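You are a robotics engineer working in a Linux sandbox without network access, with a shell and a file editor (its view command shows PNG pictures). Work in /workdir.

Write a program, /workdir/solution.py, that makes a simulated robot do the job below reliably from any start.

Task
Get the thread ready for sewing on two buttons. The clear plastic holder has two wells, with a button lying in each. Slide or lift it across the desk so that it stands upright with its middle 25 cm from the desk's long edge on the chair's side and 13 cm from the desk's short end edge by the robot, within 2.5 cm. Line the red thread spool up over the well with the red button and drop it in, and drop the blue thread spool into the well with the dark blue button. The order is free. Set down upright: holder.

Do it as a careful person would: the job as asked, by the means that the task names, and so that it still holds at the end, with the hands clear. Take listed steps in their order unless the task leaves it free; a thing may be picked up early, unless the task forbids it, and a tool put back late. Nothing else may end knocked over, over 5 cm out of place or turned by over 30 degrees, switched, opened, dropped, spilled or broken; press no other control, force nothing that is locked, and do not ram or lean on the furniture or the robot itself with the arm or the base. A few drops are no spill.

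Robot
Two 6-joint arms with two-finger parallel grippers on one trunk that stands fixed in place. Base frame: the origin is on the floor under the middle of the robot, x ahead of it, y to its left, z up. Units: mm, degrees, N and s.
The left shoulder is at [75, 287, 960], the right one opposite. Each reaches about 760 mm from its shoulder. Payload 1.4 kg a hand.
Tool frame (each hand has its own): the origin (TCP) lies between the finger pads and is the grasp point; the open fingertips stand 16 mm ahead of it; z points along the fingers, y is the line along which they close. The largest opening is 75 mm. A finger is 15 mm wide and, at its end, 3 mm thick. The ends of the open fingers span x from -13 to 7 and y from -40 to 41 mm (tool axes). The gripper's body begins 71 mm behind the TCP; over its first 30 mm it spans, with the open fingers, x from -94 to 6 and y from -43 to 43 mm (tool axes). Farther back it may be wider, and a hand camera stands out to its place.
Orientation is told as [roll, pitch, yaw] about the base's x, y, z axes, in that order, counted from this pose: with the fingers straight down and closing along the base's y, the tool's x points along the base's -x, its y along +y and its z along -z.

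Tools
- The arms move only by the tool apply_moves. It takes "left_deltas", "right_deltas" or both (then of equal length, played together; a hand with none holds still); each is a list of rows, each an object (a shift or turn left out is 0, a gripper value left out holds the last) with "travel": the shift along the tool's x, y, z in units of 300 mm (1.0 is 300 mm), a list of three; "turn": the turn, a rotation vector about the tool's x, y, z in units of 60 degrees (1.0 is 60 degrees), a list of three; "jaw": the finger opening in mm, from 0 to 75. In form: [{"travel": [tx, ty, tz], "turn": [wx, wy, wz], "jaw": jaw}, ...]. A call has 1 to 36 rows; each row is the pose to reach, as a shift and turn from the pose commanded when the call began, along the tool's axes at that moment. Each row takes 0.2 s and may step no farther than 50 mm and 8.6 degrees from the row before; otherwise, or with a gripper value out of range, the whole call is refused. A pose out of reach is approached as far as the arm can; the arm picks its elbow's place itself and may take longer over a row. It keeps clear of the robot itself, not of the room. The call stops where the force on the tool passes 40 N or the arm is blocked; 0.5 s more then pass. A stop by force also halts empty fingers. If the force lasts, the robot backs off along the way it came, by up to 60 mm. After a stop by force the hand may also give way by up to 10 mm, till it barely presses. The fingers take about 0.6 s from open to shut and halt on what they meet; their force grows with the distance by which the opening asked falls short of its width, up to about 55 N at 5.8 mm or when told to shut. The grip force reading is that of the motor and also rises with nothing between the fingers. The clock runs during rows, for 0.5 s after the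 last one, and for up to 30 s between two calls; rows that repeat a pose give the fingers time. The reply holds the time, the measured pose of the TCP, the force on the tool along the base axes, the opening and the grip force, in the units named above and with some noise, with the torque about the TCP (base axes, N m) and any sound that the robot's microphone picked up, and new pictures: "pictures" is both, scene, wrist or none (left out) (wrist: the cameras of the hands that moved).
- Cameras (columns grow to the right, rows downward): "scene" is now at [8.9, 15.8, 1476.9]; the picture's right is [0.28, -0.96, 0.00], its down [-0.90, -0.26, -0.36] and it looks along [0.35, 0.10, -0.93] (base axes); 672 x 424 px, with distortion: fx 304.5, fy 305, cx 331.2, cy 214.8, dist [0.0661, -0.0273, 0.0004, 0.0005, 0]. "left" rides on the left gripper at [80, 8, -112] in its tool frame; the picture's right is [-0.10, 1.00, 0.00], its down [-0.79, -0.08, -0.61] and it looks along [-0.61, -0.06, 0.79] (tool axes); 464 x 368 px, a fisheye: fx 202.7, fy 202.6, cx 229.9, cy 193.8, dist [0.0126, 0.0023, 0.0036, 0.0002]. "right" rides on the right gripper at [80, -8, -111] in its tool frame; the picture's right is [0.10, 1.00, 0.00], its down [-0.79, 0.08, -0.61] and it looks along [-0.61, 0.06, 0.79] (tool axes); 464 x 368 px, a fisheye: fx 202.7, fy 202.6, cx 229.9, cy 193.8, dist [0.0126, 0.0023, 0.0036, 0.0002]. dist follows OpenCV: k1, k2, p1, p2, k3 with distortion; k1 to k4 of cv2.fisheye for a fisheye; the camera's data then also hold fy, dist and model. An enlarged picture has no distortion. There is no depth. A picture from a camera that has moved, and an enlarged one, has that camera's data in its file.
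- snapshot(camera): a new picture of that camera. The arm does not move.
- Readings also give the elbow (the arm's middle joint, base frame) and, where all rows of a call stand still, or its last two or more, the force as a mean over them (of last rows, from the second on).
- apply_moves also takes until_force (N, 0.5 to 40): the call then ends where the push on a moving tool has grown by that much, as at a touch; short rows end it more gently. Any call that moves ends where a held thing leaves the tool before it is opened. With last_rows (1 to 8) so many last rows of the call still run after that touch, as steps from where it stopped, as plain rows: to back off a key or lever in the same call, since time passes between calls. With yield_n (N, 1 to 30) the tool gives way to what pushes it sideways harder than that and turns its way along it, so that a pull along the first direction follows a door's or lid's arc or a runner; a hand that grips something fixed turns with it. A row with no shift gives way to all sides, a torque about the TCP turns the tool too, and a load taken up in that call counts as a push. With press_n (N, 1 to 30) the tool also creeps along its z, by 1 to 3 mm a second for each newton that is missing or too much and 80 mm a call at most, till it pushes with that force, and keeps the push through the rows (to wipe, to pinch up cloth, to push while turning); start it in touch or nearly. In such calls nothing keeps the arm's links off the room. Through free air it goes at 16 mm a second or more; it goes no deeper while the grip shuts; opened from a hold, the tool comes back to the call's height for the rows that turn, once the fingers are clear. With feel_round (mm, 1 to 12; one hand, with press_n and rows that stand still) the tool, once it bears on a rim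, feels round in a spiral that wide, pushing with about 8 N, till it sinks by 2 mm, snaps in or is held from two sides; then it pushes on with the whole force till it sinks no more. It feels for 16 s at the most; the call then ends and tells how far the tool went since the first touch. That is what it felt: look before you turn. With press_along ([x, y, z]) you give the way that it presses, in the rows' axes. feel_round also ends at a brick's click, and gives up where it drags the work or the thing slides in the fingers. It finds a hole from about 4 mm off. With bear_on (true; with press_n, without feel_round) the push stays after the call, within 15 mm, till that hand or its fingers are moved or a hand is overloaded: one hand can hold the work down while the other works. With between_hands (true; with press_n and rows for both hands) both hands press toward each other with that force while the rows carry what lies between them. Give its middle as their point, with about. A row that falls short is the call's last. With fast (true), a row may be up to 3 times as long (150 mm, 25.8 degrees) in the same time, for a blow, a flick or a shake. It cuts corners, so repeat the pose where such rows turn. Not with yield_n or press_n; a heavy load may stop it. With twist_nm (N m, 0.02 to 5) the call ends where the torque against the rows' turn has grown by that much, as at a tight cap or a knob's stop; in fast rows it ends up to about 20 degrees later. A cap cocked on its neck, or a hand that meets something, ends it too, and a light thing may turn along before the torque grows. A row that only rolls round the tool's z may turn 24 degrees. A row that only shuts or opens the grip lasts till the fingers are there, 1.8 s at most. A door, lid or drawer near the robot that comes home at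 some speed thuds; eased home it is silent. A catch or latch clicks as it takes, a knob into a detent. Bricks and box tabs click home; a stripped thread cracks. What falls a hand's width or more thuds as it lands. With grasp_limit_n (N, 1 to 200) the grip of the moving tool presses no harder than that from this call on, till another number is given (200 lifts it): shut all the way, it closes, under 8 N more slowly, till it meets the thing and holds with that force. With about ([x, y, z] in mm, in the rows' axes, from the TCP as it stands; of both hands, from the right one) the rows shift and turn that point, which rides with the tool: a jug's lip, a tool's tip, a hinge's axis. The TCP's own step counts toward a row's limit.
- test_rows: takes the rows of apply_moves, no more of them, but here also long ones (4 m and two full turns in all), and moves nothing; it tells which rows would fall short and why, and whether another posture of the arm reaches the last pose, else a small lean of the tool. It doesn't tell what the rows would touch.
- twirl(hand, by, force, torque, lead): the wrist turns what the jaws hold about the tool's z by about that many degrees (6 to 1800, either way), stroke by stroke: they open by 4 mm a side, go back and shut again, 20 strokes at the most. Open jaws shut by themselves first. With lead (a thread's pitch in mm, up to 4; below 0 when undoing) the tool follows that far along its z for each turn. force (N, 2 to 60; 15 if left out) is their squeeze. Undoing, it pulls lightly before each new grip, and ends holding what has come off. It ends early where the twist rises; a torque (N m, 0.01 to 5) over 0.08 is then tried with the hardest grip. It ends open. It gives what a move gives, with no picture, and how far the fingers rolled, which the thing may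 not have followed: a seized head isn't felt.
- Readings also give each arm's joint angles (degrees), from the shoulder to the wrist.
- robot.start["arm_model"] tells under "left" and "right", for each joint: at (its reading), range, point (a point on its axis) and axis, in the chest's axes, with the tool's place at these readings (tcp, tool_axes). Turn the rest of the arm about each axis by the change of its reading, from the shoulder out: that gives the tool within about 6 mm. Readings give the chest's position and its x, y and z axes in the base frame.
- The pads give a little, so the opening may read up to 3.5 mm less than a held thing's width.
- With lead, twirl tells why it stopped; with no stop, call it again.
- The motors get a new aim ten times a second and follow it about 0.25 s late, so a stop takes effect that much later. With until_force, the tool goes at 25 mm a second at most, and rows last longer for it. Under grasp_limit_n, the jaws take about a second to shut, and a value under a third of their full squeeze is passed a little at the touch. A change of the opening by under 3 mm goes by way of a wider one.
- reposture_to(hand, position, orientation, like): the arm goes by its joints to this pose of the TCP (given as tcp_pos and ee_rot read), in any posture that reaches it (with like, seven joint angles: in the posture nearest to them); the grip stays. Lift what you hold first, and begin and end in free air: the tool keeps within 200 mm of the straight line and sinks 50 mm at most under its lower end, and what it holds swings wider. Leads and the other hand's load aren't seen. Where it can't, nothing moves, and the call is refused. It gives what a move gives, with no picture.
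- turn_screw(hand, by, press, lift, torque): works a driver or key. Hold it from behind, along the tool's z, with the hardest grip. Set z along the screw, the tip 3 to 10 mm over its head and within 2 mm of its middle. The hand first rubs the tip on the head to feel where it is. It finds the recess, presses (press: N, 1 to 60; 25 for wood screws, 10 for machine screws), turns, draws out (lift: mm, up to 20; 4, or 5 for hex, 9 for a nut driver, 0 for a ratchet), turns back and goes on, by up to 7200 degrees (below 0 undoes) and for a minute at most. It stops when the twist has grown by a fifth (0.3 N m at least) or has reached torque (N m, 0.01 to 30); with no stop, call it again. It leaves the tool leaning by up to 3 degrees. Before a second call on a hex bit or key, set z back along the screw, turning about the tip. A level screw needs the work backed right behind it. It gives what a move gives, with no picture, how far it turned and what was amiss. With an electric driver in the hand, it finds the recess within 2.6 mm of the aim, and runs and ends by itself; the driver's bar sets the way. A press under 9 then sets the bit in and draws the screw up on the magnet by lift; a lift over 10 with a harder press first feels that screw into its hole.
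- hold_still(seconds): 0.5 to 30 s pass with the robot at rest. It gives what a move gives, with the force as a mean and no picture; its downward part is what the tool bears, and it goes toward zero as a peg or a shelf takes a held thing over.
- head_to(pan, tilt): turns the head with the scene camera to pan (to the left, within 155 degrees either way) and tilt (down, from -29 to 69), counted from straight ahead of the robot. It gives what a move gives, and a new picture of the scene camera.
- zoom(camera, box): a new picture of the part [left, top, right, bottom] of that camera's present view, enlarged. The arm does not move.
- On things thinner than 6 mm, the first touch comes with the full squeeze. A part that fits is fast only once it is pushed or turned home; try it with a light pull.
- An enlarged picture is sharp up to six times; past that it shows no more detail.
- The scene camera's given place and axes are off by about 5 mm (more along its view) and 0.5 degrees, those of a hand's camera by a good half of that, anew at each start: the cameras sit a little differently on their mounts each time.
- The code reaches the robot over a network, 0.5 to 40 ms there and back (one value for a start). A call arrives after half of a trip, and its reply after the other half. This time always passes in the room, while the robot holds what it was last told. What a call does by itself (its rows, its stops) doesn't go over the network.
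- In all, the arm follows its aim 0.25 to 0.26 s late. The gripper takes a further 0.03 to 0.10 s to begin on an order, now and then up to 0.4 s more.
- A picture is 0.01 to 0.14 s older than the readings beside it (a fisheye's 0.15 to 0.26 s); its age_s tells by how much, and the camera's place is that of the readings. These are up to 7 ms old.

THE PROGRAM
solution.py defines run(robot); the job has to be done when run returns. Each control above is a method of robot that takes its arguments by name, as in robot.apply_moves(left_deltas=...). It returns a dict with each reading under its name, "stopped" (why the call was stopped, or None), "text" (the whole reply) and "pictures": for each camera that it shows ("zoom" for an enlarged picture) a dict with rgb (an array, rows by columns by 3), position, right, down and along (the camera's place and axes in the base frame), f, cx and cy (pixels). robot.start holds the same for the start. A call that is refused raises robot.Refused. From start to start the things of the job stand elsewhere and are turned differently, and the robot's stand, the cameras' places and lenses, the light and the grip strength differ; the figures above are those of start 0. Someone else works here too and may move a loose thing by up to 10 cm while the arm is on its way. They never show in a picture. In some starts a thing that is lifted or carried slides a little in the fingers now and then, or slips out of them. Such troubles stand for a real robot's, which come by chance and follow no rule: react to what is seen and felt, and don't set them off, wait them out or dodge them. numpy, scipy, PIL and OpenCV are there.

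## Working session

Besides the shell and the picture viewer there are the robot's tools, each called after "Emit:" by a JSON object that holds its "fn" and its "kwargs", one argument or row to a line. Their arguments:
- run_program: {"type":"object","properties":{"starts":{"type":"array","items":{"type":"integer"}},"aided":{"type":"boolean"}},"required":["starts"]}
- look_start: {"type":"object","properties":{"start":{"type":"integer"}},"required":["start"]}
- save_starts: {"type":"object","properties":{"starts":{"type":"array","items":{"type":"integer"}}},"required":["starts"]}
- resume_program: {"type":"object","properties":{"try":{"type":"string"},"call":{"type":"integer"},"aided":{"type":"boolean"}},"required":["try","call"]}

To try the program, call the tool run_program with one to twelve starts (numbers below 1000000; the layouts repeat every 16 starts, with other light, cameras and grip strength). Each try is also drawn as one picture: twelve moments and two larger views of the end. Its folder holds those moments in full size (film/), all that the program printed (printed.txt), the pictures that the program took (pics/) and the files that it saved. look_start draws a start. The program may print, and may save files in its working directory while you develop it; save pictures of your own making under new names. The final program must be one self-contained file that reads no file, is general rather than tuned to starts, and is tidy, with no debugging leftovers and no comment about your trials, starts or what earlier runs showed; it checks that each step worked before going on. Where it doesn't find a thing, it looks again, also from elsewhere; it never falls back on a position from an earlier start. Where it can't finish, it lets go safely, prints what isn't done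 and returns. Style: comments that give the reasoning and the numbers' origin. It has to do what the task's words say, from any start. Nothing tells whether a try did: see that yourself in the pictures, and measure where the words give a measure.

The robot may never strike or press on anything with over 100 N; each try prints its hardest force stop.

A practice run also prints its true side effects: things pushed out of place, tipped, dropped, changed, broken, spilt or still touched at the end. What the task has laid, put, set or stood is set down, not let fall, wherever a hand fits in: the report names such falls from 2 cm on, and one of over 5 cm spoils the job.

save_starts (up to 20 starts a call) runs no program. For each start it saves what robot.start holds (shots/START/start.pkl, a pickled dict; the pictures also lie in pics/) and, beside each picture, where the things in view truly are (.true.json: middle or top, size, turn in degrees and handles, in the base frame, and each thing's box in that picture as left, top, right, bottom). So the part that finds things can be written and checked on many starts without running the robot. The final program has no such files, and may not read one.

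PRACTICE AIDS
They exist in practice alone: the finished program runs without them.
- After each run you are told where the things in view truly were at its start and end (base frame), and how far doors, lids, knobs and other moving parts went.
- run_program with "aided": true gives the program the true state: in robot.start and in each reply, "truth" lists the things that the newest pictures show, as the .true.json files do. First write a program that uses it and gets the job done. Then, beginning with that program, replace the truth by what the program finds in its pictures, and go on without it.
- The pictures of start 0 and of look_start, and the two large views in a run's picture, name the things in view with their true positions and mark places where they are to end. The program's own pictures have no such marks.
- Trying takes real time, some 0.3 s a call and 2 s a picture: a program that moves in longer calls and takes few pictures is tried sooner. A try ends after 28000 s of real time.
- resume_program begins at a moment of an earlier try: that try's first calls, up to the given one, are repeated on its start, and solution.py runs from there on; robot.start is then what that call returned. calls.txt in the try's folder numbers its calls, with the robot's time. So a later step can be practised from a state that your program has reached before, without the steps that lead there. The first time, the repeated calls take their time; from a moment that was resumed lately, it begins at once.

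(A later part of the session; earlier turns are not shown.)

Emit:
{"fn": "run_program", "kwargs": {
  "starts": [0],
  "aided": true
}}

```text
start 0: the program ran to its end; ended at 377 s after 297 calls; force stops 0; side effects: none; picture: runs/005_start0/film.png
truly, at the start (base frame, mm): case holder middle [500.0, -86.0, 787.0], turned -45.0 degrees; sewing desk right end top [474.0, 163.0, 735.0], turned -45.0 degrees; thread spool middle [460.0, 177.0, 750.0], turned -60.0 degrees; case holder first cell top [479.0, -65.0, 739.0], turned -45.0 degrees; thread spool middle [552.0, 85.0, 750.0], turned -60.0 degrees; case holder second cell top [521.0, -106.0, 739.0], turned -45.0 degrees; coat button middle [479.0, -65.0, 741.0], turned -45.0 degrees
truly, at the end (base frame, mm): case holder middle [423.0, 47.0, 787.0], turned -53.0 degrees; sewing desk right end top [474.0, 163.0, 735.0], turned -45.0 degrees; thread spool middle [409.0, 73.0, 771.0], turned 25.0 degrees; case holder first cell top [405.0, 70.0, 739.0], turned -53.0 degrees; thread spool middle [443.0, 20.0, 770.0], turned 51.0 degrees; case holder second cell top [441.0, 23.0, 739.0], turned -53.0 degrees
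truly, parts that move: handwheel turns from 0 (shut) to 360 (open) degrees: -0 at the start, -0 to -0 on the way, -0 at the end; bobbin winder latch slides from 0 (shut) to 7 (open) mm: 0 at the start, 0 to 0 on the way, 0 at the end; sewing machine power switch slides from 0 (shut) to 10 (open) mm: -0 at the start, -0 to -0 on the way, -0 at the end; bobbin winder shaft turns from 0 (shut) to 360 (open) degrees: -0 at the start, -0 to -0 on the way, -0 at the end; dot stitch key slides from 0 (shut) to 2 (open) mm: -0 at the start, -0 to -0 on the way, -0 at the end; button stitch key slides from 0 (shut) to 2 (open) mm: -0 at the start, -0 to -0 on the way, -0 at the end; cross stitch key slides from 0 (shut) to 2 (open) mm: -0 at the start, -0 to -0 on the way, -0 at the end; speed slider slides from 0 (shut) to 58 (open) mm: 0 at the start, 0 to 0 on the way, 0 at the end
```

```bash
cd /workdir/runs/005_start0; wc -l ../../dev/p?_*.py | tail -8; grep -v -E "blob|holder search" dbg.txt | cut -c1-210; ls *.jpg | tr '\n' ' '
```

```text
   58 ../../dev/p1_base.py
   91 ../../dev/p2_view.py
  186 ../../dev/p3_things.py
  193 ../../dev/p4_fit.py
  340 ../../dev/p5_plan.py
  227 ../../dev/p6_arm.py
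  317 ../../dev/p7_job.py
 1412 total
  0   0.0 travel left [-25.   0.  90.  80.  90. -25.] lift 0 spare 74.00 gaps 99.00 99.00 99.00
  1   3.2 TRUTH case h[500, -86, 787] y-45.0 t0 thread[460, 177, 750] y-60.0 t90 thread[552, 85, 750] y-60.0 t90
  1   3.2 travel right [-25.   0.  90.  80.  90. -25.] lift 0 spare 74.00 gaps 99.00 99.00 99.00
  6   6.0 in holder red 342 1.00
  6   6.0 in holder blue 224 0.95
  6   6.0 survey desk [159.7 120.3 735. ] -44.84 holder [502.1 -89.6 735. ] -44.70 [390.8  92.6] sides {'red': -1, 'blue': 1} buttons [red blue] loaded [] spools [[red [461.3 173.2 750. ] 69.12] [blue [553.9  8
  6   6.0 grasp r c0.3 h45 t20 r0 slack38 open34 [500.  -91.7 821.3]
  6   6.0 travel right [ 24.7  42.   65.9  53.2  83.1 -19.5] lift 0 spare 14.00 gaps 167.93 39.00 39.00
 10  16.4 mount [2.  1.8 3.2] [[0.93 67]]
 10  16.4 fix r [-1.2  2.1 -4.6] [-0.6 -8.1  1.1] sd [1.9 1.8 0.6] tgt [1.7 2.  0.1] D1.0/55 H1.0/82 B1.0/20 B0.6/11 S1.0/32 S1.0/32
 10  16.4 grasp r c0.0 h45 t20 r0 slack39 open34 [501.6 -89.8 821.3]
 12  19.5 fix r [-1.3  2.4 -4.5] [ 0.  -7.1 -0. ] sd [1.9 1.8 0.4] tgt [0.7 1.8 0.2] D1.0/49 H1.0/79 B1.0/20 B0.3/6 S1.0/32 S0.9/18
 12  19.5 grasp r c0.0 h46 t20 r0 slack40 open34 [502.4 -88.  821.3]
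 17  26.0 fix r [-1.4  2.6 -4.4] [-0.2 -8.4  1.6] sd [2.1 2.2 0.3] tgt [0.7 1.4 0.2] D1.0/44 H0.8/56 B0.8/17 B0.5/9 S1.0/31 S0.0/0
 17  26.0 miss [ 2.   2.1 -2. ]
 18  30.2 TRUTH case h[499, -84, 788] y-45.0 t0 thread[460, 177, 750] y-60.0 t90 thread[552, 85, 750] y-60.0 t90
 18  30.2 pinch width 2.60 34.10
 19  30.2 fix r [-1.3  2.4 -4.4] [ 0.3 -8.3  1.3] sd [1.8 1.7 0.3] tgt [-0.7  1.8 -0.3] D1.0/44 H0.9/62 B0.4/8 B0.4/8 S0.9/30 S0.9/28
 19  30.2 path [[428.6  36.2 735. ]] 12.00
 20  33.3 TRUTH case h[494, -87, 789] y-45.0 t2 thread[460, 177, 750] y-60.0 t90 thread[552, 85, 750] y-60.0 t90
 21  34.3 TRUTH case h[495, -86, 793] y-45.0 t2 thread[460, 177, 750] y-60.0 t90 thread[552, 85, 750] y-60.0 t90
 22  35.2 TRUTH case h[498, -85, 794] y-45.0 t1 thread[460, 177, 750] y-60.0 t90 thread[552, 85, 750] y-60.0 t90
 23  36.2 TRUTH case h[499, -85, 798] y-45.0 t1 thread[460, 177, 750] y-60.0 t90 thread[552, 85, 750] y-60.0 t90
 26  38.5 TRUTH case h[463, -28, 800] y-45.0 t0 thread[460, 177, 750] y-60.0 t90 thread[552, 85, 750] y-60.0 t90
 26  38.5 carry [ 1.  -1.6 13.3] 2.60 [5.90 2.40 -2.00]
 27  40.7 TRUTH case h[429, 33, 806] y-45.0 t1 thread[460, 177, 750] y-60.0 t90 thread[552, 85, 750] y-60.0 t90
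 27  40.7 carry [ 2.9  0.9 19.7] 2.60 [-4.40 -4.60 -2.40]
 28  41.6 TRUTH case h[426, 32, 800] y-45.0 t1 thread[460, 177, 750] y-60.0 t90 thread[552, 85, 750] y-60.0 t90
 31  42.7 TRUTH case h[427, 33, 799] y-45.0 t1 thread[460, 177, 750] y-60.0 t90 thread[552, 85, 750] y-60.0 t90
 31  42.7 down [ 0.9  1.2 13. ] 2.60 [1.00 0.10 -0.20]
 32  43.7 TRUTH case h[426, 33, 797] y-45.0 t1 thread[460, 177, 750] y-60.0 t90 thread[552, 85, 750] y-60.0 t90
 32  43.7 down [ 0.7  0.8 10.9] 2.60 [-0.40 -0.40 -0.40]
 33  44.6 TRUTH case h[426, 33, 794] y-45.0 t1 thread[460, 177, 750] y-60.0 t90 thread[552, 85, 750] y-60.0 t90
 33  44.6 down [0.9 1.5 7.4] 2.60 [-0.90 0.00 0.00]
 34  45.6 TRUTH case h[427, 34, 792] y-45.0 t1 thread[460, 177, 750] y-60.0 t90 thread[552, 85, 750] y-60.0 t90
 34  45.6 down [1.1 2.4 5.3] 2.60 [1.30 1.00 0.10]
 35  46.5 TRUTH case h[426, 33, 789] y-45.0 t1 thread[460, 177, 750] y-60.0 t90 thread[552, 85, 750] y-60.0 t90
 35  46.5 down [0.4 1.5 2. ] 2.60 [-0.50 -0.60 -0.90]
 36  47.5 TRUTH case h[426, 33, 788] y-45.0 t1 thread[460, 177, 750] y-60.0 t90 thread[552, 85, 750] y-60.0 t90
 36  47.5 down [1.1 1.5 1.5] 2.60 [1.70 -0.10 0.80]
 37  48.4 TRUTH case h[426, 33, 788] y-45.0 t0 thread[460, 177, 750] y-60.0 t90 thread[552, 85, 750] y-60.0 t90
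 37  48.4 down [1.1 1.6 1.1] 2.60 [1.30 1.10 1.90]
 38  49.4 TRUTH case h[427, 33, 788] y-45.0 t0 thread[460, 177, 750] y-60.0 t90 thread[552, 85, 750] y-60.0 t90
 38  49.4 down [0.8 2.  0.6] 2.70 [1.70 0.80 5.30]
 41  50.9 TRUTH case h[427, 34, 787] y-45.0 t0 thread[460, 177, 750] y-60.0 t90 thread[552, 85, 750] y-60.0 t90
 42  53.0 travel right [-25.   0.  90.  80.  90. -25.] lift 0 spare 0.00 gaps 9.62 9.62 159.24
 47  58.4 in holder red 344 0.90
 47  58.4 in holder blue 266 1.00
 47  58.4 survey desk [159.6 120.3 735. ] -44.84 holder [428.3  30.  735. ] -44.38 [254.2 125.4] sides {'red': -1, 'blue': 1} buttons [red blue] loaded [] spools [[red [461.2 173.2 750. ] 69.49] [blue [553.9  8
 47  58.4 grasp l c1.4 h69 t-32 r0 slack34 open48 [462.6 176.9 753.5]
 47  58.4 travel left [ 0.7 53.9 74.9 63.1 60.1 67. ] lift 40 spare -1.97 gaps 149.64 23.03 27.08
 50  68.5 mount [-1.3  1.2  1.6] [[0.96 69]]
 50  68.5 fix l [-2.2 -1.8  0. ] [3.4 0.8 6.6] sd [1.3 1.1 0.8] tgt [-0.6  0.5 -0.3] D0.8/25 H1.0/72 B1.0/20 B1.0/20 S1.0/32 S0.9/29
 50  68.5 grasp l c0.9 h69 t-32 r0 slack32 open48 [462.  177.4 753.5]
 53  71.7 fix l [-2.3 -1.5  0. ] [4.2 0.4 6. ] sd [1.5 1.2 1.2] tgt [ 0.1 -0.2  0.1] D0.8/19 H0.9/37 B1.0/20 B0.8/16 S1.0/32 S0.8/26
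 53  71.7 grasp l c0.9 h69 t-32 r0 slack33 open48 [462.1 177.2 753.5]
 57  75.8 fix l [-2.6 -2.  -0.1] [3.8 1.4 6.3] sd [1.6 1.2 0.9] tgt [-0.5  0.8 -0.1] D1.0/13 H1.0/31 B1.0/20 B0.9/19 S1.0/32 S1.0/31
 57  75.8 miss [ 1.2 -0.8 -0.8]
 58  78.3 TRUTH case h[427, 34, 787] y-45.0 t0 thread[459, 176, 750] y148.0 t90 thread[552, 85, 750] y-60.0 t90
 58  78.3 spool width 29.00 32.10
 59  79.9 TRUTH case h[427, 34, 787] y-45.0 t0 thread[454, 176, 764] y104.0 t92 thread[552, 85, 750] y-60.0 t90
 60  79.9 load [-0.4 -0.3  1.3 -3.2] sd [0.9 0.5 1.5 6.3] [[1.00 18]] [ 0.4 -0.3  6.8] 54.59
 60  79.9 grasp l c0.9 h40 t55 r0 slack25 open44 [402.9  47.4 860.6]
 60  79.9 travel left [ 51.9  38.4  79.7  68.  144.6  93.5] lift 12 spare 0.00 gaps 14.29 14.29 33.30
 61  85.1 TRUTH case h[427, 34, 787] y-45.0 t0 thread[403, 55, 894] y40.0 t175 thread[552, 85, 750] y-60.0 t90
 62  86.0 TRUTH case h[427, 34, 787] y-45.0 t0 thread[403, 56, 888] y40.0 t174 thread[552, 85, 750] y-60.0 t90
 63  86.0 load [ 2.8 -0.1 -6.9 -8.4] sd [1.4 0.7 1.5 7.9] [[0.88 15]] [ 3.1 -0.4 -0.1] 46.14
 63  86.0 fix l [-0.2  2.6  0.2] [-0.8  3.2 -4.8] sd [2.3 2.3 0.4] tgt [ 0.6  2.9 -1.5] D0.8/15 H1.0/76 B1.0/20 B0.9/18 S0.9/29
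 63  86.0 release miss [ 10.2   5.  -34.1] [ 0.   0.1 -1. ]
 64  89.0 TRUTH case h[427, 34, 787] y-45.0 t0 thread[410, 57, 876] y39.0 t175 thread[552, 85, 750] y-60.0 t90
 65  90.0 TRUTH case h[427, 34, 787] y-45.0 t0 thread[412, 58, 882] y39.0 t175 thread[552, 85, 750] y-60.0 t90
 66  90.0 load [-0.9  0.2  4.2 -5.6] sd [1.7 0.5 4.  5.6] [[0.88 15]] [ 2.3 -0.2  4.2] 40.56
 66  90.0 fix l [-0.9  2.4  2.4] [ 1.  -1.2 -6.1] sd [2.3 2.3 0.4] tgt [ 3.3 -2.8  3.5] D0.9/16 H1.0/73 B1.0/20 B0.5/10 S0.8/26
 66  90.0 release miss [ -3.   -1.6 -27.7] [ 0.2  0.2 -1. ]
 67  93.2 TRUTH case h[427, 34, 787] y-45.0 t0 thread[411, 59, 862] y38.0 t175 thread[552, 85, 750] y-60.0 t90
 68  94.1 TRUTH case h[427, 34, 787] y-45.0 t0 thread[412, 59, 859] y38.0 t175 thread[552, 85, 750] y-60.0 t90
 69  95.1 TRUTH case h[427, 34, 787] y-45.0 t0 thread[409, 61, 853] y37.0 t174 thread[552, 85, 750] y-60.0 t90
 70  96.0 TRUTH case h[427, 34, 787] y-45.0 t0 thread[411, 58, 855] y37.0 t174 thread[552, 85, 750] y-60.0 t90
 71  96.0 load [-5.9 -0.   3.5 12.6] sd [1.2 0.6 1.7 7.5] [[0.94 15]] [-3.6 -0.2  7.6] 53.16
 71  96.0 fix l [ 0.   2.9 -0.2] [ 2.2  2.9 -4.7] sd [2.6 2.4 0.3] tgt [ 1.6  3.2 -6.6] D0.8/13 H0.9/68 B0.7/14 B0.7/13 S0.9/30
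 71  96.0 release miss [-1.2 -1.1 -0.8] [ 0.  0. -1.]
 72  99.1 TRUTH case h[427, 34, 787] y-45.0 t0 thread[410, 56, 855] y40.0 t174 thread[552, 85, 750] y-60.0 t90
 73  99.1 load [ 0.2 -0.1  0.5  4.1] sd [1.5 0.6 1.5 7.2] [[0.82 14]] [-3.4 -0.3  8.1] 57.28
 73  99.1 fix l [-0.6  2.3  1.2] [ 0.2  1.  -5.6] sd [2.9 2.3 0.3] tgt [ 1.9 -0.6 -2.1] D0.9/17 H0.9/68 B1.0/20 B0.6/11 S0.9/30
 73  99.1 release miss [ 4.7  3.  -0.5] [-0. -0. -1.]
 76 102.5 TRUTH case h[427, 34, 787] y-45.0 t0 thread[409, 57, 771] y33.0 t180 thread[552, 85, 750] y-60.0 t90
 79 104.2 travel left [-25.   0.  90.  80.  90. -25.] lift 0 spare 18.47 gaps 43.47 43.47 143.77
 84 109.2 in holder red 635 0.20
 84 109.2 in holder blue 245 0.95
 84 109.2 survey desk [159.6 120.3 735. ] -44.84 holder [428.3  30.2 735. ] -44.35 [254.1 125.5] sides {'red': -1, 'blue': 1} buttons [blue] loaded [red] spools [[blue [553.9  80.9 750. ] 66.59]] clutter 364
 84 109.2 grasp l c3.8 h75 t-32 r-8 slack13 open48 [554.   85.  757.1]
 84 109.2 travel left [10.2 63.1 54.4 56.3 58.3 82.4] lift 8 spare 1.94 gaps 143.56 26.94 45.20
 88 117.9 fix l [-1.8 -0.9 -0.8] [0.5 1.6 5.5] sd [1.4 2.  0.8] tgt [-0.5  1.6  1.8] D1.0/17 H1.0/67 B0.8/17 S0.8/25
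 88 117.9 grasp l c3.0 h76 t-32 r-8 slack14 open48 [553.3  86.6 757.1]
 91 121.7 fix l [-2.  -1.2 -0.3] [1.3 3.4 6.8] sd [1.7 2.4 0.8] tgt [0.5 1.  0.9] D0.0/0 H1.0/47 B1.0/20 S0.8/25
 91 121.7 grasp l c3.0 h77 t-32 r-8 slack14 open48 [553.7  87.7 757.1]
100 131.2 fix l [ 0.1 -1.9 -0.1] [ 1.6  4.6 11.9] sd [1.7 2.7 1.4] tgt [ 0.3 -0.2 -0.2] D0.0/0 H1.0/28 B0.9/18 S1.0/32
100 131.2 miss [-0.9 -1.2 -6.1]
107 138.0 fix l [-1.4 -2.1 -0.1] [ 2.9  5.4 14.6] sd [1.7 2.6 1.5] tgt [ 0.7 -0.6 -0. ] D0.0/0 H1.0/29 B0.8/17 S1.0/32
107 138.0 miss [-1.1 -2.1 -6.5]
114 145.7 fix l [-1.6 -2.2  0.3] [ 3.   6.5 15.7] sd [1.7 2.6 1.5] tgt [-0.3  0.4  0.2] D0.0/0 H1.0/29 B0.8/15 S1.0/32
114 145.7 miss [-1.4 -1.7 -6.1]
114 145.7 TROUBLE the fingers don't get to their place
116 150.4 travel left [-25.   0.  90.  80.  90. -25.] lift 8 spare 0.00 gaps 8.21 8.21 161.46
121 156.1 in holder red 634 0.15
121 156.1 in holder blue 241 0.95
121 156.1 survey desk [159.6 120.3 735. ] -44.84 holder [428.4  30.2 735. ] -44.29 [254.1 125.6] sides {'red': -1, 'blue': 1} buttons [blue] loaded [red] spools [[blue [553.9  80.9 750. ] 66.93]] clutter 360
121 156.1 grasp l c5.0 h75 t-24 r-8 slack11 open48 [553.9  85.  757.5]
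121 156.1 travel left [12.9 65.  51.6 59.  66.7 87.2] lift 8 spare 9.05 gaps 156.72 34.05 45.96
124 164.1 fix l [-1.7 -1.5 -0.8] [0.9 2.1 7.3] sd [1.5 2.1 1.1] tgt [0.2 1.  1.4] D0.6/7 H0.9/52 B0.8/15 S1.0/32
124 164.1 grasp l c3.2 h76 t-24 r-8 slack15 open48 [554.   86.  757.5]
127 167.7 fix l [-1.9 -0.8 -0.5] [-0.1  0.9  5.9] sd [1.5 2.1 1. ] tgt [-0.7  1.8  1.1] D1.0/7 H1.0/47 B0.9/18 S0.9/29
127 167.7 grasp l c2.9 h77 t-32 r-8 slack15 open48 [553.3  87.9 757.1]
131 173.4 fix l [-1.  -1.8 -0. ] [ 0.9  3.9 11.8] sd [1.7 2.5 1.4] tgt [ 1.1  0.2 -0. ] D0.0/0 H1.0/29 B0.9/19 S1.0/32
131 173.4 miss [ 1.4 -2.7 -6.2]
138 180.6 fix l [-1.1 -2.2  0.6] [ 1.8  6.2 14.5] sd [1.7 2.6 1.5] tgt [-0.1  0.3  0.2] D0.0/0 H1.0/29 B0.7/13 S1.0/32
138 180.6 miss [-0.9 -2.9 -6.5]
145 188.0 fix l [-0.5 -2.3  0.4] [ 1.8  6.2 15.9] sd [1.7 2.7 1.5] tgt [-0.3 -0.9 -0.5] D0.0/0 H1.0/28 B0.8/17 S1.0/32
145 188.0 miss [-0.7 -2.4 -6.3]
145 188.0 TROUBLE the fingers don't get to their place
147 192.8 travel left [-25.   0.  90.  80.  90. -25.] lift 4 spare 0.00 gaps 6.46 6.46 162.42
152 198.3 in holder red 634 0.15
152 198.3 in holder blue 243 0.95
152 198.3 survey desk [159.6 120.3 735. ] -44.84 holder [428.4  30.2 735. ] -44.31 [254.1 125.6] sides {'red': -1, 'blue': 1} buttons [blue] loaded [red] spools [[blue [553.8  80.8 750. ] 66.63]] clutter 364
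152 198.3 grasp l c5.3 h75 t-32 r-12 slack14 open48 [553.1  85.1 758.7]
152 198.3 travel left [10.5 63.1 60.1 50.4 57.1 83.9] lift 8 spare 5.21 gaps 161.69 30.21 47.54
155 206.2 fix l [-2.  -1.3 -0.4] [0.8 3.3 6.5] sd [1.6 2.1 0.7] tgt [-0.2  1.7  2. ] D1.0/7 H1.0/59 B0.9/19 S0.9/30
155 206.2 grasp l c3.2 h77 t-24 r-8 slack15 open48 [553.5  86.6 757.5]
158 210.4 fix l [-1.7 -0.8 -0.5] [0.8 2.3 5.3] sd [1.5 2.1 1. ] tgt [-0.3  0.9  0.3] D1.0/7 H1.0/46 B0.8/17 S0.8/25
158 210.4 grasp l c2.9 h77 t-32 r-8 slack14 open48 [553.3  87.5 757.1]
162 215.9 fix l [-1.1 -2.  -0. ] [ 0.9  3.5 13.2] sd [1.7 2.6 1.5] tgt [1.4 0.7 0.5] D0.0/0 H1.0/29 B0.9/19 S1.0/32
162 215.9 miss [ 0.  -0.3 -8.8]
169 222.7 fix l [-1.3 -2.3  0.6] [ 2.   5.7 14.6] sd [1.7 2.6 1.5] tgt [-0.3  0.4  0.4] D0.0/0 H1.0/28 B0.8/16 S1.0/32
169 222.7 miss [-1.1 -1.  -6.3]
176 229.8 fix l [-1.4 -1.9  0.2] [ 2.5  5.4 15.4] sd [1.7 2.6 1.5] tgt [-0.1 -0.9 -0.4] D0.0/0 H1.0/29 B0.9/19 S1.0/32
176 229.8 miss [-1.6 -1.  -5.5]
177 232.7 TRUTH case h[427, 34, 787] y-45.0 t0 thread[409, 57, 771] y33.0 t180 thread[548, 84, 750] y167.0 t90
177 232.7 spool width 29.90 32.10
178 234.2 TRUTH case h[427, 34, 787] y-45.0 t0 thread[409, 57, 771] y33.0 t180 thread[548, 83, 751] y140.0 t92
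179 234.2 load [ 1.  -0.9  1.4  1.2] sd [1.2 0.3 1.4 7.5] [[1.00 26]] [-1.3 -0.9 14.1] 59.22
179 234.2 grasp l c0.9 h40 t59 r0 slack18 open44 [439.2   2.1 859.8]
179 234.2 travel left [ 53.1  55.5  53.5  78.  148.4  95.4] lift 12 spare 0.00 gaps 1.68 1.68 30.63
180 239.7 TRUTH case h[380, 43, 787] y-53.0 t0 thread[365, 69, 771] y25.0 t180 thread[440, -8, 846] y52.0 t173
181 241.4 TRUTH case h[370, 53, 787] y-51.0 t0 thread[355, 78, 771] y27.0 t180 thread[432, 3, 858] y52.0 t174
182 243.0 TRUTH case h[370, 53, 787] y-51.0 t0 thread[355, 78, 771] y27.0 t180 thread[433, 5, 870] y52.0 t175
183 243.9 TRUTH case h[370, 53, 787] y-51.0 t0 thread[355, 78, 771] y27.0 t180 thread[435, 3, 874] y52.0 t176
184 243.9 load [ 1.8 -1.1 -1.2  2.1] sd [1.8 0.4 1.8 8.9] [[0.77 20]] [ 0.5 -2.  12.9] 61.28
184 243.9 fix l [-2.4 -0.   0.7] [-1.   4.1  8.9] sd [4.5 4.9 1. ] tgt [-0.6 -0.6 -2.9] D0.9/15 H0.3/21 B0.0/0
184 243.9 TROUBLE the hand's camera doesn't show the thing where it was
185 246.2 TEXT [heard: thud]
185 246.2 TRUTH case h[370, 53, 787] y-51.0 t0 thread[354, 79, 771] y27.0 t180 thread[461, -33, 750] y32.0 t90
186 247.7 TEXT [left hand out of reach, approached as far as the arm can: row 5 (row 5: joint 4 at its end (1 is at the shoulder); short by 8.0 mm and 0.0 degrees)]
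186 247.7 travel left [-25.   0.  90.  80.  90. -25.] lift 0 spare 73.47 gaps 98.47 98.47 161.29
191 252.7 in holder red 568 0.42
191 252.7 in holder blue 282 0.95
191 252.7 survey desk [159.6 120.3 735. ] -44.84 holder [371.   49.7 735. ] -50.66 [199.7  99. ] sides {'red': -1, 'blue': 1} buttons [blue] loaded [red] spools [[blue [463.5 -36.  750. ] 121.85]] clutter 365
191 252.7 grasp r c0.5 h39 t20 r0 slack52 open34 [368.7  47.8 821.3]
191 252.7 travel right [49.6 34.9 78.6 44.  92.8  5.2] lift 0 spare 14.00 gaps 162.28 39.00 39.00
194 261.1 fix r [-1.7  1.4 -4.7] [ -0.5 -11.   -0.6] sd [1.9 1.6 0.5] tgt [0.1 1.1 0.1] D1.0/53 H1.0/80 B0.6/12 S1.0/32
194 261.1 grasp r c0.0 h39 t20 r0 slack50 open34 [368.8  48.9 821.3]
196 263.1 fix r [-1.7  1.  -4.7] [  0.2 -10.2   0.9] sd [1.8 1.6 0.4] tgt [-0.3  0.3  0.1] D1.0/46 H0.8/68 B0.5/9 S1.0/32
196 263.1 grasp r c0.0 h39 t20 r0 slack50 open34 [368.5  49.2 821.3]
201 269.2 fix r [-2.   1.4 -4.5] [ -1.3 -10.5  -0.5] sd [1.7 1.4 0.3] tgt [0.8 0.8 0.4] D1.0/45 H0.9/57 B0.3/7 S1.0/32
201 269.2 miss [3.  1.5 1.7]
202 271.0 TRUTH case h[370, 53, 787] y-51.0 t0 thread[355, 79, 771] y27.0 t178 thread[461, -33, 750] y32.0 t90
203 271.9 TRUTH case h[370, 53, 787] y-51.0 t0 thread[356, 80, 771] y27.0 t176 thread[461, -33, 750] y32.0 t90
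204 271.9 fix r [-2.   1.6 -4.4] [ -1.1 -10.3  -0.9] sd [1.7 1.4 0.3] tgt [0.3 0.2 0.1] D1.0/44 H0.8/56 B0.3/7 S1.0/32
204 271.9 miss [ 0.6 -0.6  1.9]
205 274.9 TRUTH case h[370, 54, 788] y-51.0 t0 thread[354, 79, 771] y27.0 t180 thread[461, -33, 750] y32.0 t90
205 274.9 pinch width 2.30 33.30
206 274.9 fix r [-1.9  1.7 -4.5] [ -0.6 -10.7  -1. ] sd [1.6 1.4 0.3] tgt [ 0.2  0.5 -0.2] D1.0/44 H0.8/61 B0.4/8 S1.0/32
206 274.9 path [[379.   71.4 735. ] [428.6  36.2 735. ]] 12.00
207 277.5 TRUTH case h[367, 51, 788] y-51.0 t1 thread[351, 76, 772] y27.0 t179 thread[461, -33, 750] y32.0 t90
208 278.5 TRUTH case h[365, 48, 789] y-51.0 t2 thread[350, 73, 773] y27.0 t178 thread[461, -33, 750] y32.0 t90
209 279.4 TRUTH case h[368, 51, 796] y-51.0 t1 thread[353, 77, 780] y27.0 t179 thread[461, -33, 750] y32.0 t90
210 280.4 TRUTH case h[369, 52, 797] y-51.0 t1 thread[353, 77, 780] y27.0 t179 thread[461, -33, 750] y32.0 t90
213 282.1 TRUTH case h[382, 74, 811] y-51.0 t2 thread[366, 100, 795] y27.0 t178 thread[461, -33, 750] y32.0 t90
213 282.1 carry [ 3.7  1.9 24.5] 2.30 [2.60 1.90 -1.60]
214 284.0 TRUTH case h[423, 43, 799] y-51.0 t0 thread[407, 68, 783] y27.0 t179 thread[465, -36, 750] y34.0 t90
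214 284.0 carry [-1.6  4.  12. ] 2.30 [-5.20 -3.90 -2.00]
215 285.0 TRUTH case h[426, 40, 799] y-51.0 t1 thread[410, 65, 783] y27.0 t179 thread[467, -39, 750] y37.0 t90
218 286.1 TRUTH case h[427, 40, 799] y-51.0 t1 thread[411, 66, 783] y27.0 t179 thread[467, -39, 750] y37.0 t90
218 286.1 down [ 2.   1.3 11.4] 2.30 [0.60 1.50 -0.60]
219 287.0 TRUTH case h[427, 40, 796] y-51.0 t1 thread[411, 65, 780] y27.0 t179 thread[468, -39, 750] y37.0 t90
219 287.0 down [2.  0.9 9.4] 2.30 [0.40 1.00 -0.60]
220 288.0 TRUTH case h[427, 40, 796] y-51.0 t1 thread[412, 66, 780] y27.0 t179 thread[468, -39, 750] y37.0 t90
220 288.0 down [2.1 1.1 8.6] 2.30 [-1.10 0.20 1.00]
221 288.9 TRUTH case h[427, 40, 791] y-51.0 t1 thread[412, 66, 775] y27.0 t179 thread[468, -39, 750] y37.0 t90
221 288.9 down [2.3 1.3 4.1] 2.30 [-0.50 1.00 -0.30]
222 289.9 TRUTH case h[427, 40, 789] y-51.0 t1 thread[412, 66, 773] y27.0 t179 thread[468, -39, 750] y37.0 t90
222 289.9 down [2.6 1.3 1.7] 2.30 [-0.50 0.20 -0.20]
223 290.8 TRUTH case h[427, 40, 788] y-51.0 t1 thread[412, 66, 772] y27.0 t179 thread[468, -39, 750] y37.0 t90
223 290.8 down [2.7 1.5 0.8] 2.30 [1.20 1.50 2.00]
224 291.8 TRUTH case h[428, 40, 788] y-51.0 t1 thread[412, 66, 772] y27.0 t179 thread[468, -39, 750] y37.0 t90
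224 291.8 down [2.7 1.6 0.5] 2.30 [1.40 2.00 2.70]
225 292.7 TRUTH case h[428, 41, 788] y-51.0 t0 thread[412, 66, 771] y27.0 t180 thread[468, -39, 750] y37.0 t90
225 292.7 down [2.5 1.7 0.1] 2.40 [-3.20 -2.40 2.60]
228 294.2 TRUTH case h[428, 41, 787] y-51.0 t0 thread[412, 67, 771] y27.0 t180 thread[468, -39, 750] y37.0 t90
229 296.4 travel right [-25.   0.  90.  80.  90. -25.] lift 0 spare 0.00 gaps 6.98 6.98 159.51
234 302.0 in holder red 652 0.27
234 302.0 in holder blue 290 1.00
234 302.0 survey desk [159.6 120.3 735. ] -44.84 holder [428.9  37.5 735. ] -50.88 [249.3 131.1] sides {'red': -1, 'blue': 1} buttons [blue] loaded [red] spools [[blue [469.3 -41.9 750. ] 127.18]] clutter 361
234 302.0 grasp r c2.3 h-53 t-24 r4 slack14 open48 [471.4 -45.4 755.8]
234 302.0 travel right [20.  63.7 51.2 68.6 65.  66.2] lift 0 spare 0.00 gaps 156.14 20.01 20.01
237 308.8 fix r [-2.   0.2 -3.4] [ 5.4 -7.7 -0.2] sd [1.5 1.4 0.8] tgt [ 2.3 -0.3  0.5] D0.7/13 H0.9/72 B0.1/1 S0.8/25
237 308.8 grasp r c1.6 h-52 t-24 r4 slack14 open48 [473.8 -45.7 755.8]
244 316.4 fix r [-4.3  2.  -2.6] [ 6.3 -5.   1.6] sd [1.5 1.4 0.7] tgt [-0.1 -0.8  0.7] D1.0/16 H0.9/58 B0.2/4 S0.9/28
244 316.4 grasp r c1.5 h-52 t-24 r4 slack19 open48 [473.8 -46.4 755.8]
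253 326.4 fix r [-3.7  3.5 -3.1] [ 6.  -7.3  2.4] sd [1.5 1.4 0.5] tgt [-1.5 -0.1 -0.2] D1.0/14 H0.9/49 B0.6/11 S0.7/23
253 326.4 miss [-1.8  0.6 -3.1]
260 333.2 fix r [-2.3  3.  -3.9] [ 5.5 -7.2  2.3] sd [1.5 1.4 0.4] tgt [-0.6  0.3 -0.6] D1.0/14 H0.9/52 B0.8/17 S0.7/22
260 333.2 miss [-1.2  0.4 -2.1]
261 336.3 TRUTH case h[428, 41, 787] y-51.0 t0 thread[412, 67, 771] y27.0 t180 thread[463, -43, 750] y37.0 t90
261 336.3 spool width 28.90 31.70
262 337.8 TRUTH case h[425, 43, 787] y-53.0 t0 thread[411, 69, 771] y25.0 t180 thread[457, -43, 750] y38.0 t91
263 337.8 load [-0.8  0.3  4.7  4.5] sd [2.1 0.3 2.2 3.9] [[1.00 29]] [ 0.5  0.3 12.8] 70.00
263 337.8 grasp r c1.0 h-30 t70 r0 slack18 open44 [437.1  20.3 857.6]
263 337.8 travel right [ 58.1  41.4  84.3  34.2 160.4  72.4] lift 23 spare 0.00 gaps -4.85 -4.85 29.69
264 343.6 TRUTH case h[423, 47, 787] y-53.0 t0 thread[409, 73, 771] y25.0 t180 thread[439, 26, 893] y62.0 t171
265 344.6 TRUTH case h[423, 47, 787] y-53.0 t0 thread[409, 73, 771] y25.0 t180 thread[438, 24, 891] y62.0 t171
266 345.5 TRUTH case h[423, 47, 787] y-53.0 t0 thread[409, 73, 771] y25.0 t180 thread[438, 23, 891] y61.0 t171
267 346.5 TRUTH case h[423, 47, 787] y-53.0 t0 thread[409, 73, 771] y25.0 t180 thread[440, 23, 890] y61.0 t171
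268 347.4 TRUTH case h[423, 47, 787] y-53.0 t0 thread[409, 73, 771] y25.0 t180 thread[440, 23, 891] y61.0 t171
269 347.4 load [-2.4  0.1  3.7 -5.5] sd [2.4 0.4 2.2 5.9] [[0.68 21]] [-1.8  0.3 16.5] 64.46
269 347.4 fix r [ 2.4 -1.1 -1.8] [ 1.7 -6.5 -0.5] sd [3.7 3.7 0.2] tgt [ 0.9  4.  -4. ] D0.8/17 H0.9/54 B0.0/0
269 347.4 release miss [ -1.8   5.1 -40.2] [ 0.2  0.  -1. ]
270 349.8 TRUTH case h[423, 47, 787] y-53.0 t0 thread[409, 73, 771] y25.0 t180 thread[441, 26, 891] y59.0 t174
271 350.7 TRUTH case h[423, 47, 787] y-53.0 t0 thread[409, 73, 771] y25.0 t180 thread[440, 25, 884] y59.0 t174
272 350.7 load [-1.   0.5  0.7 -1. ] sd [2.1 0.4 2.  7.3] [[0.85 23]] [-2.8  0.8 17.2] 63.46
272 350.7 fix r [ 1.3 -2.4 -1.5] [ 5.8 -5.8 -0.6] sd [3.7 3.7 0.2] tgt [-3.3  1.2  1.6] D0.7/16 H0.9/58 B0.0/0
272 350.7 release miss [ -8.1   2.4 -31.3] [ 0.1 -0.1 -1. ]
273 352.9 TRUTH case h[423, 47, 787] y-53.0 t0 thread[409, 73, 771] y25.0 t180 thread[434, 27, 857] y58.0 t175
274 353.8 TRUTH case h[423, 47, 787] y-53.0 t0 thread[409, 73, 771] y25.0 t180 thread[432, 26, 850] y58.0 t176
275 353.8 load [ 0.5  0.5 -0.3  1.7] sd [2.5 0.6 2.3 8.1] [[0.69 18]] [-2.3  1.3 16.8] 65.18
275 353.8 fix r [ 1.1 -2.3 -1.4] [ 4.  -4.9 -0.2] sd [3.7 3.6 0.2] tgt [-1.9  1.6 -0.2] D0.7/19 H1.0/61 B0.1/2
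275 353.8 release miss [0.4 0.3 2. ] [ 0.1 -0.  -1. ]
276 353.8 load [ 0.2  0.3 -0.2 -0.1] sd [3.4 0.6 3.5 6.1] [[0.58 15]] [-2.1  1.7 16.6] 65.11
276 353.8 fix r [ 1.1 -2.4 -1.3] [ 2.4 -4.  -0.2] sd [3.7 3.6 0.3] tgt [-1.6  0.9  0.2] D0.7/19 H1.0/61 B0.0/0
276 353.8 release miss [ 0.6 -0.1  2. ] [ 0.1 -0.  -1. ]
279 356.1 TRUTH case h[423, 47, 787] y-53.0 t0 thread[409, 73, 771] y25.0 t180 thread[443, 20, 770] y51.0 t159
282 357.8 travel right [-25.   0.  90.  80.  90. -25.] lift 0 spare 8.18 gaps 36.68 33.18 164.45
287 363.3 in holder red 652 0.34
287 363.3 in holder blue 100 0.04
287 363.3 survey desk [159.6 120.3 735. ] -44.84 holder [424.4  43.1 735. ] -52.66 [242.2 131.9] sides {'red': -1, 'blue': 1} buttons [] loaded [red] spools [] clutter 364
287 363.3 travel left [-55.   0.  90.  80.  90. -55.] lift 0 spare 135.46 gaps 160.46 160.46 183.22
288 366.9 travel right [-55.   0.  90.  80.  90. -55.] lift 0 spare 120.57 gaps 160.80 145.57 151.48
293 370.2 in holder red 656 0.50
293 370.2 in holder blue 118 0.04
293 370.2 survey desk [160.4 121.  735. ] -44.85 holder [425.2  43.3 735. ] -52.56 [242.5 131.7] sides {'red': -1, 'blue': 1} buttons [] loaded [red] spools [] clutter 367
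297 374.7 in holder red 662 0.34
297 374.7 in holder blue 78 0.07
297 374.7 survey desk [158.8 119.8 735. ] -44.83 holder [423.2  42.9 735. ] -53.27 [241.7 131.9] sides {'red': -1, 'blue': 1} buttons [] loaded [red] spools [] clutter 346
d006_survey.jpg d010_fix.jpg d012_fix.jpg d017_fix.jpg d019_fix.jpg d025_shot.jpg d030_shot.jpg d040_shot.jpg d047_survey.jpg d050_fix.jpg d053_fix.jpg d057_fix.jpg d060_load.jpg d063_fix.jpg d063_load.jpg d066_fix.jpg d066_load.jpg d071_fix.jpg d071_load.jpg d073_fix.jpg d073_load.jpg d075_shot.jpg d079_shot.jpg d084_survey.jpg d088_fix.jpg d091_fix.jpg d100_fix.jpg d107_fix.jpg d114_fix.jpg d121_survey.jpg d124_fix.jpg d127_fix.jpg d131_fix.jpg d138_fix.jpg d145_fix.jpg d152_survey.jpg d155_fix.jpg d158_fix.jpg d162_fix.jpg d169_fix.jpg d176_fix.jpg d179_load.jpg d184_fix.jpg d184_load.jpg d191_survey.jpg d194_fix.jpg d196_fix.jpg d201_fix.jpg d204_fix.jpg d206_fix.jpg d212_shot.jpg d217_shot.jpg d227_shot.jpg d234_survey.jpg d237_fix.jpg d244_fix.jpg d253_fix.jpg d260_fix.jpg d263_load.jpg d269_fix.jpg d269_load.jpg d272_fix.jpg d272_load.jpg d275_fix.jpg d275_load.jpg d276_fix.jpg d276_load.jpg d278_shot.jpg d282_shot.jpg d287_survey.jpg d293_survey.jpg d297_survey.jpg 
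```

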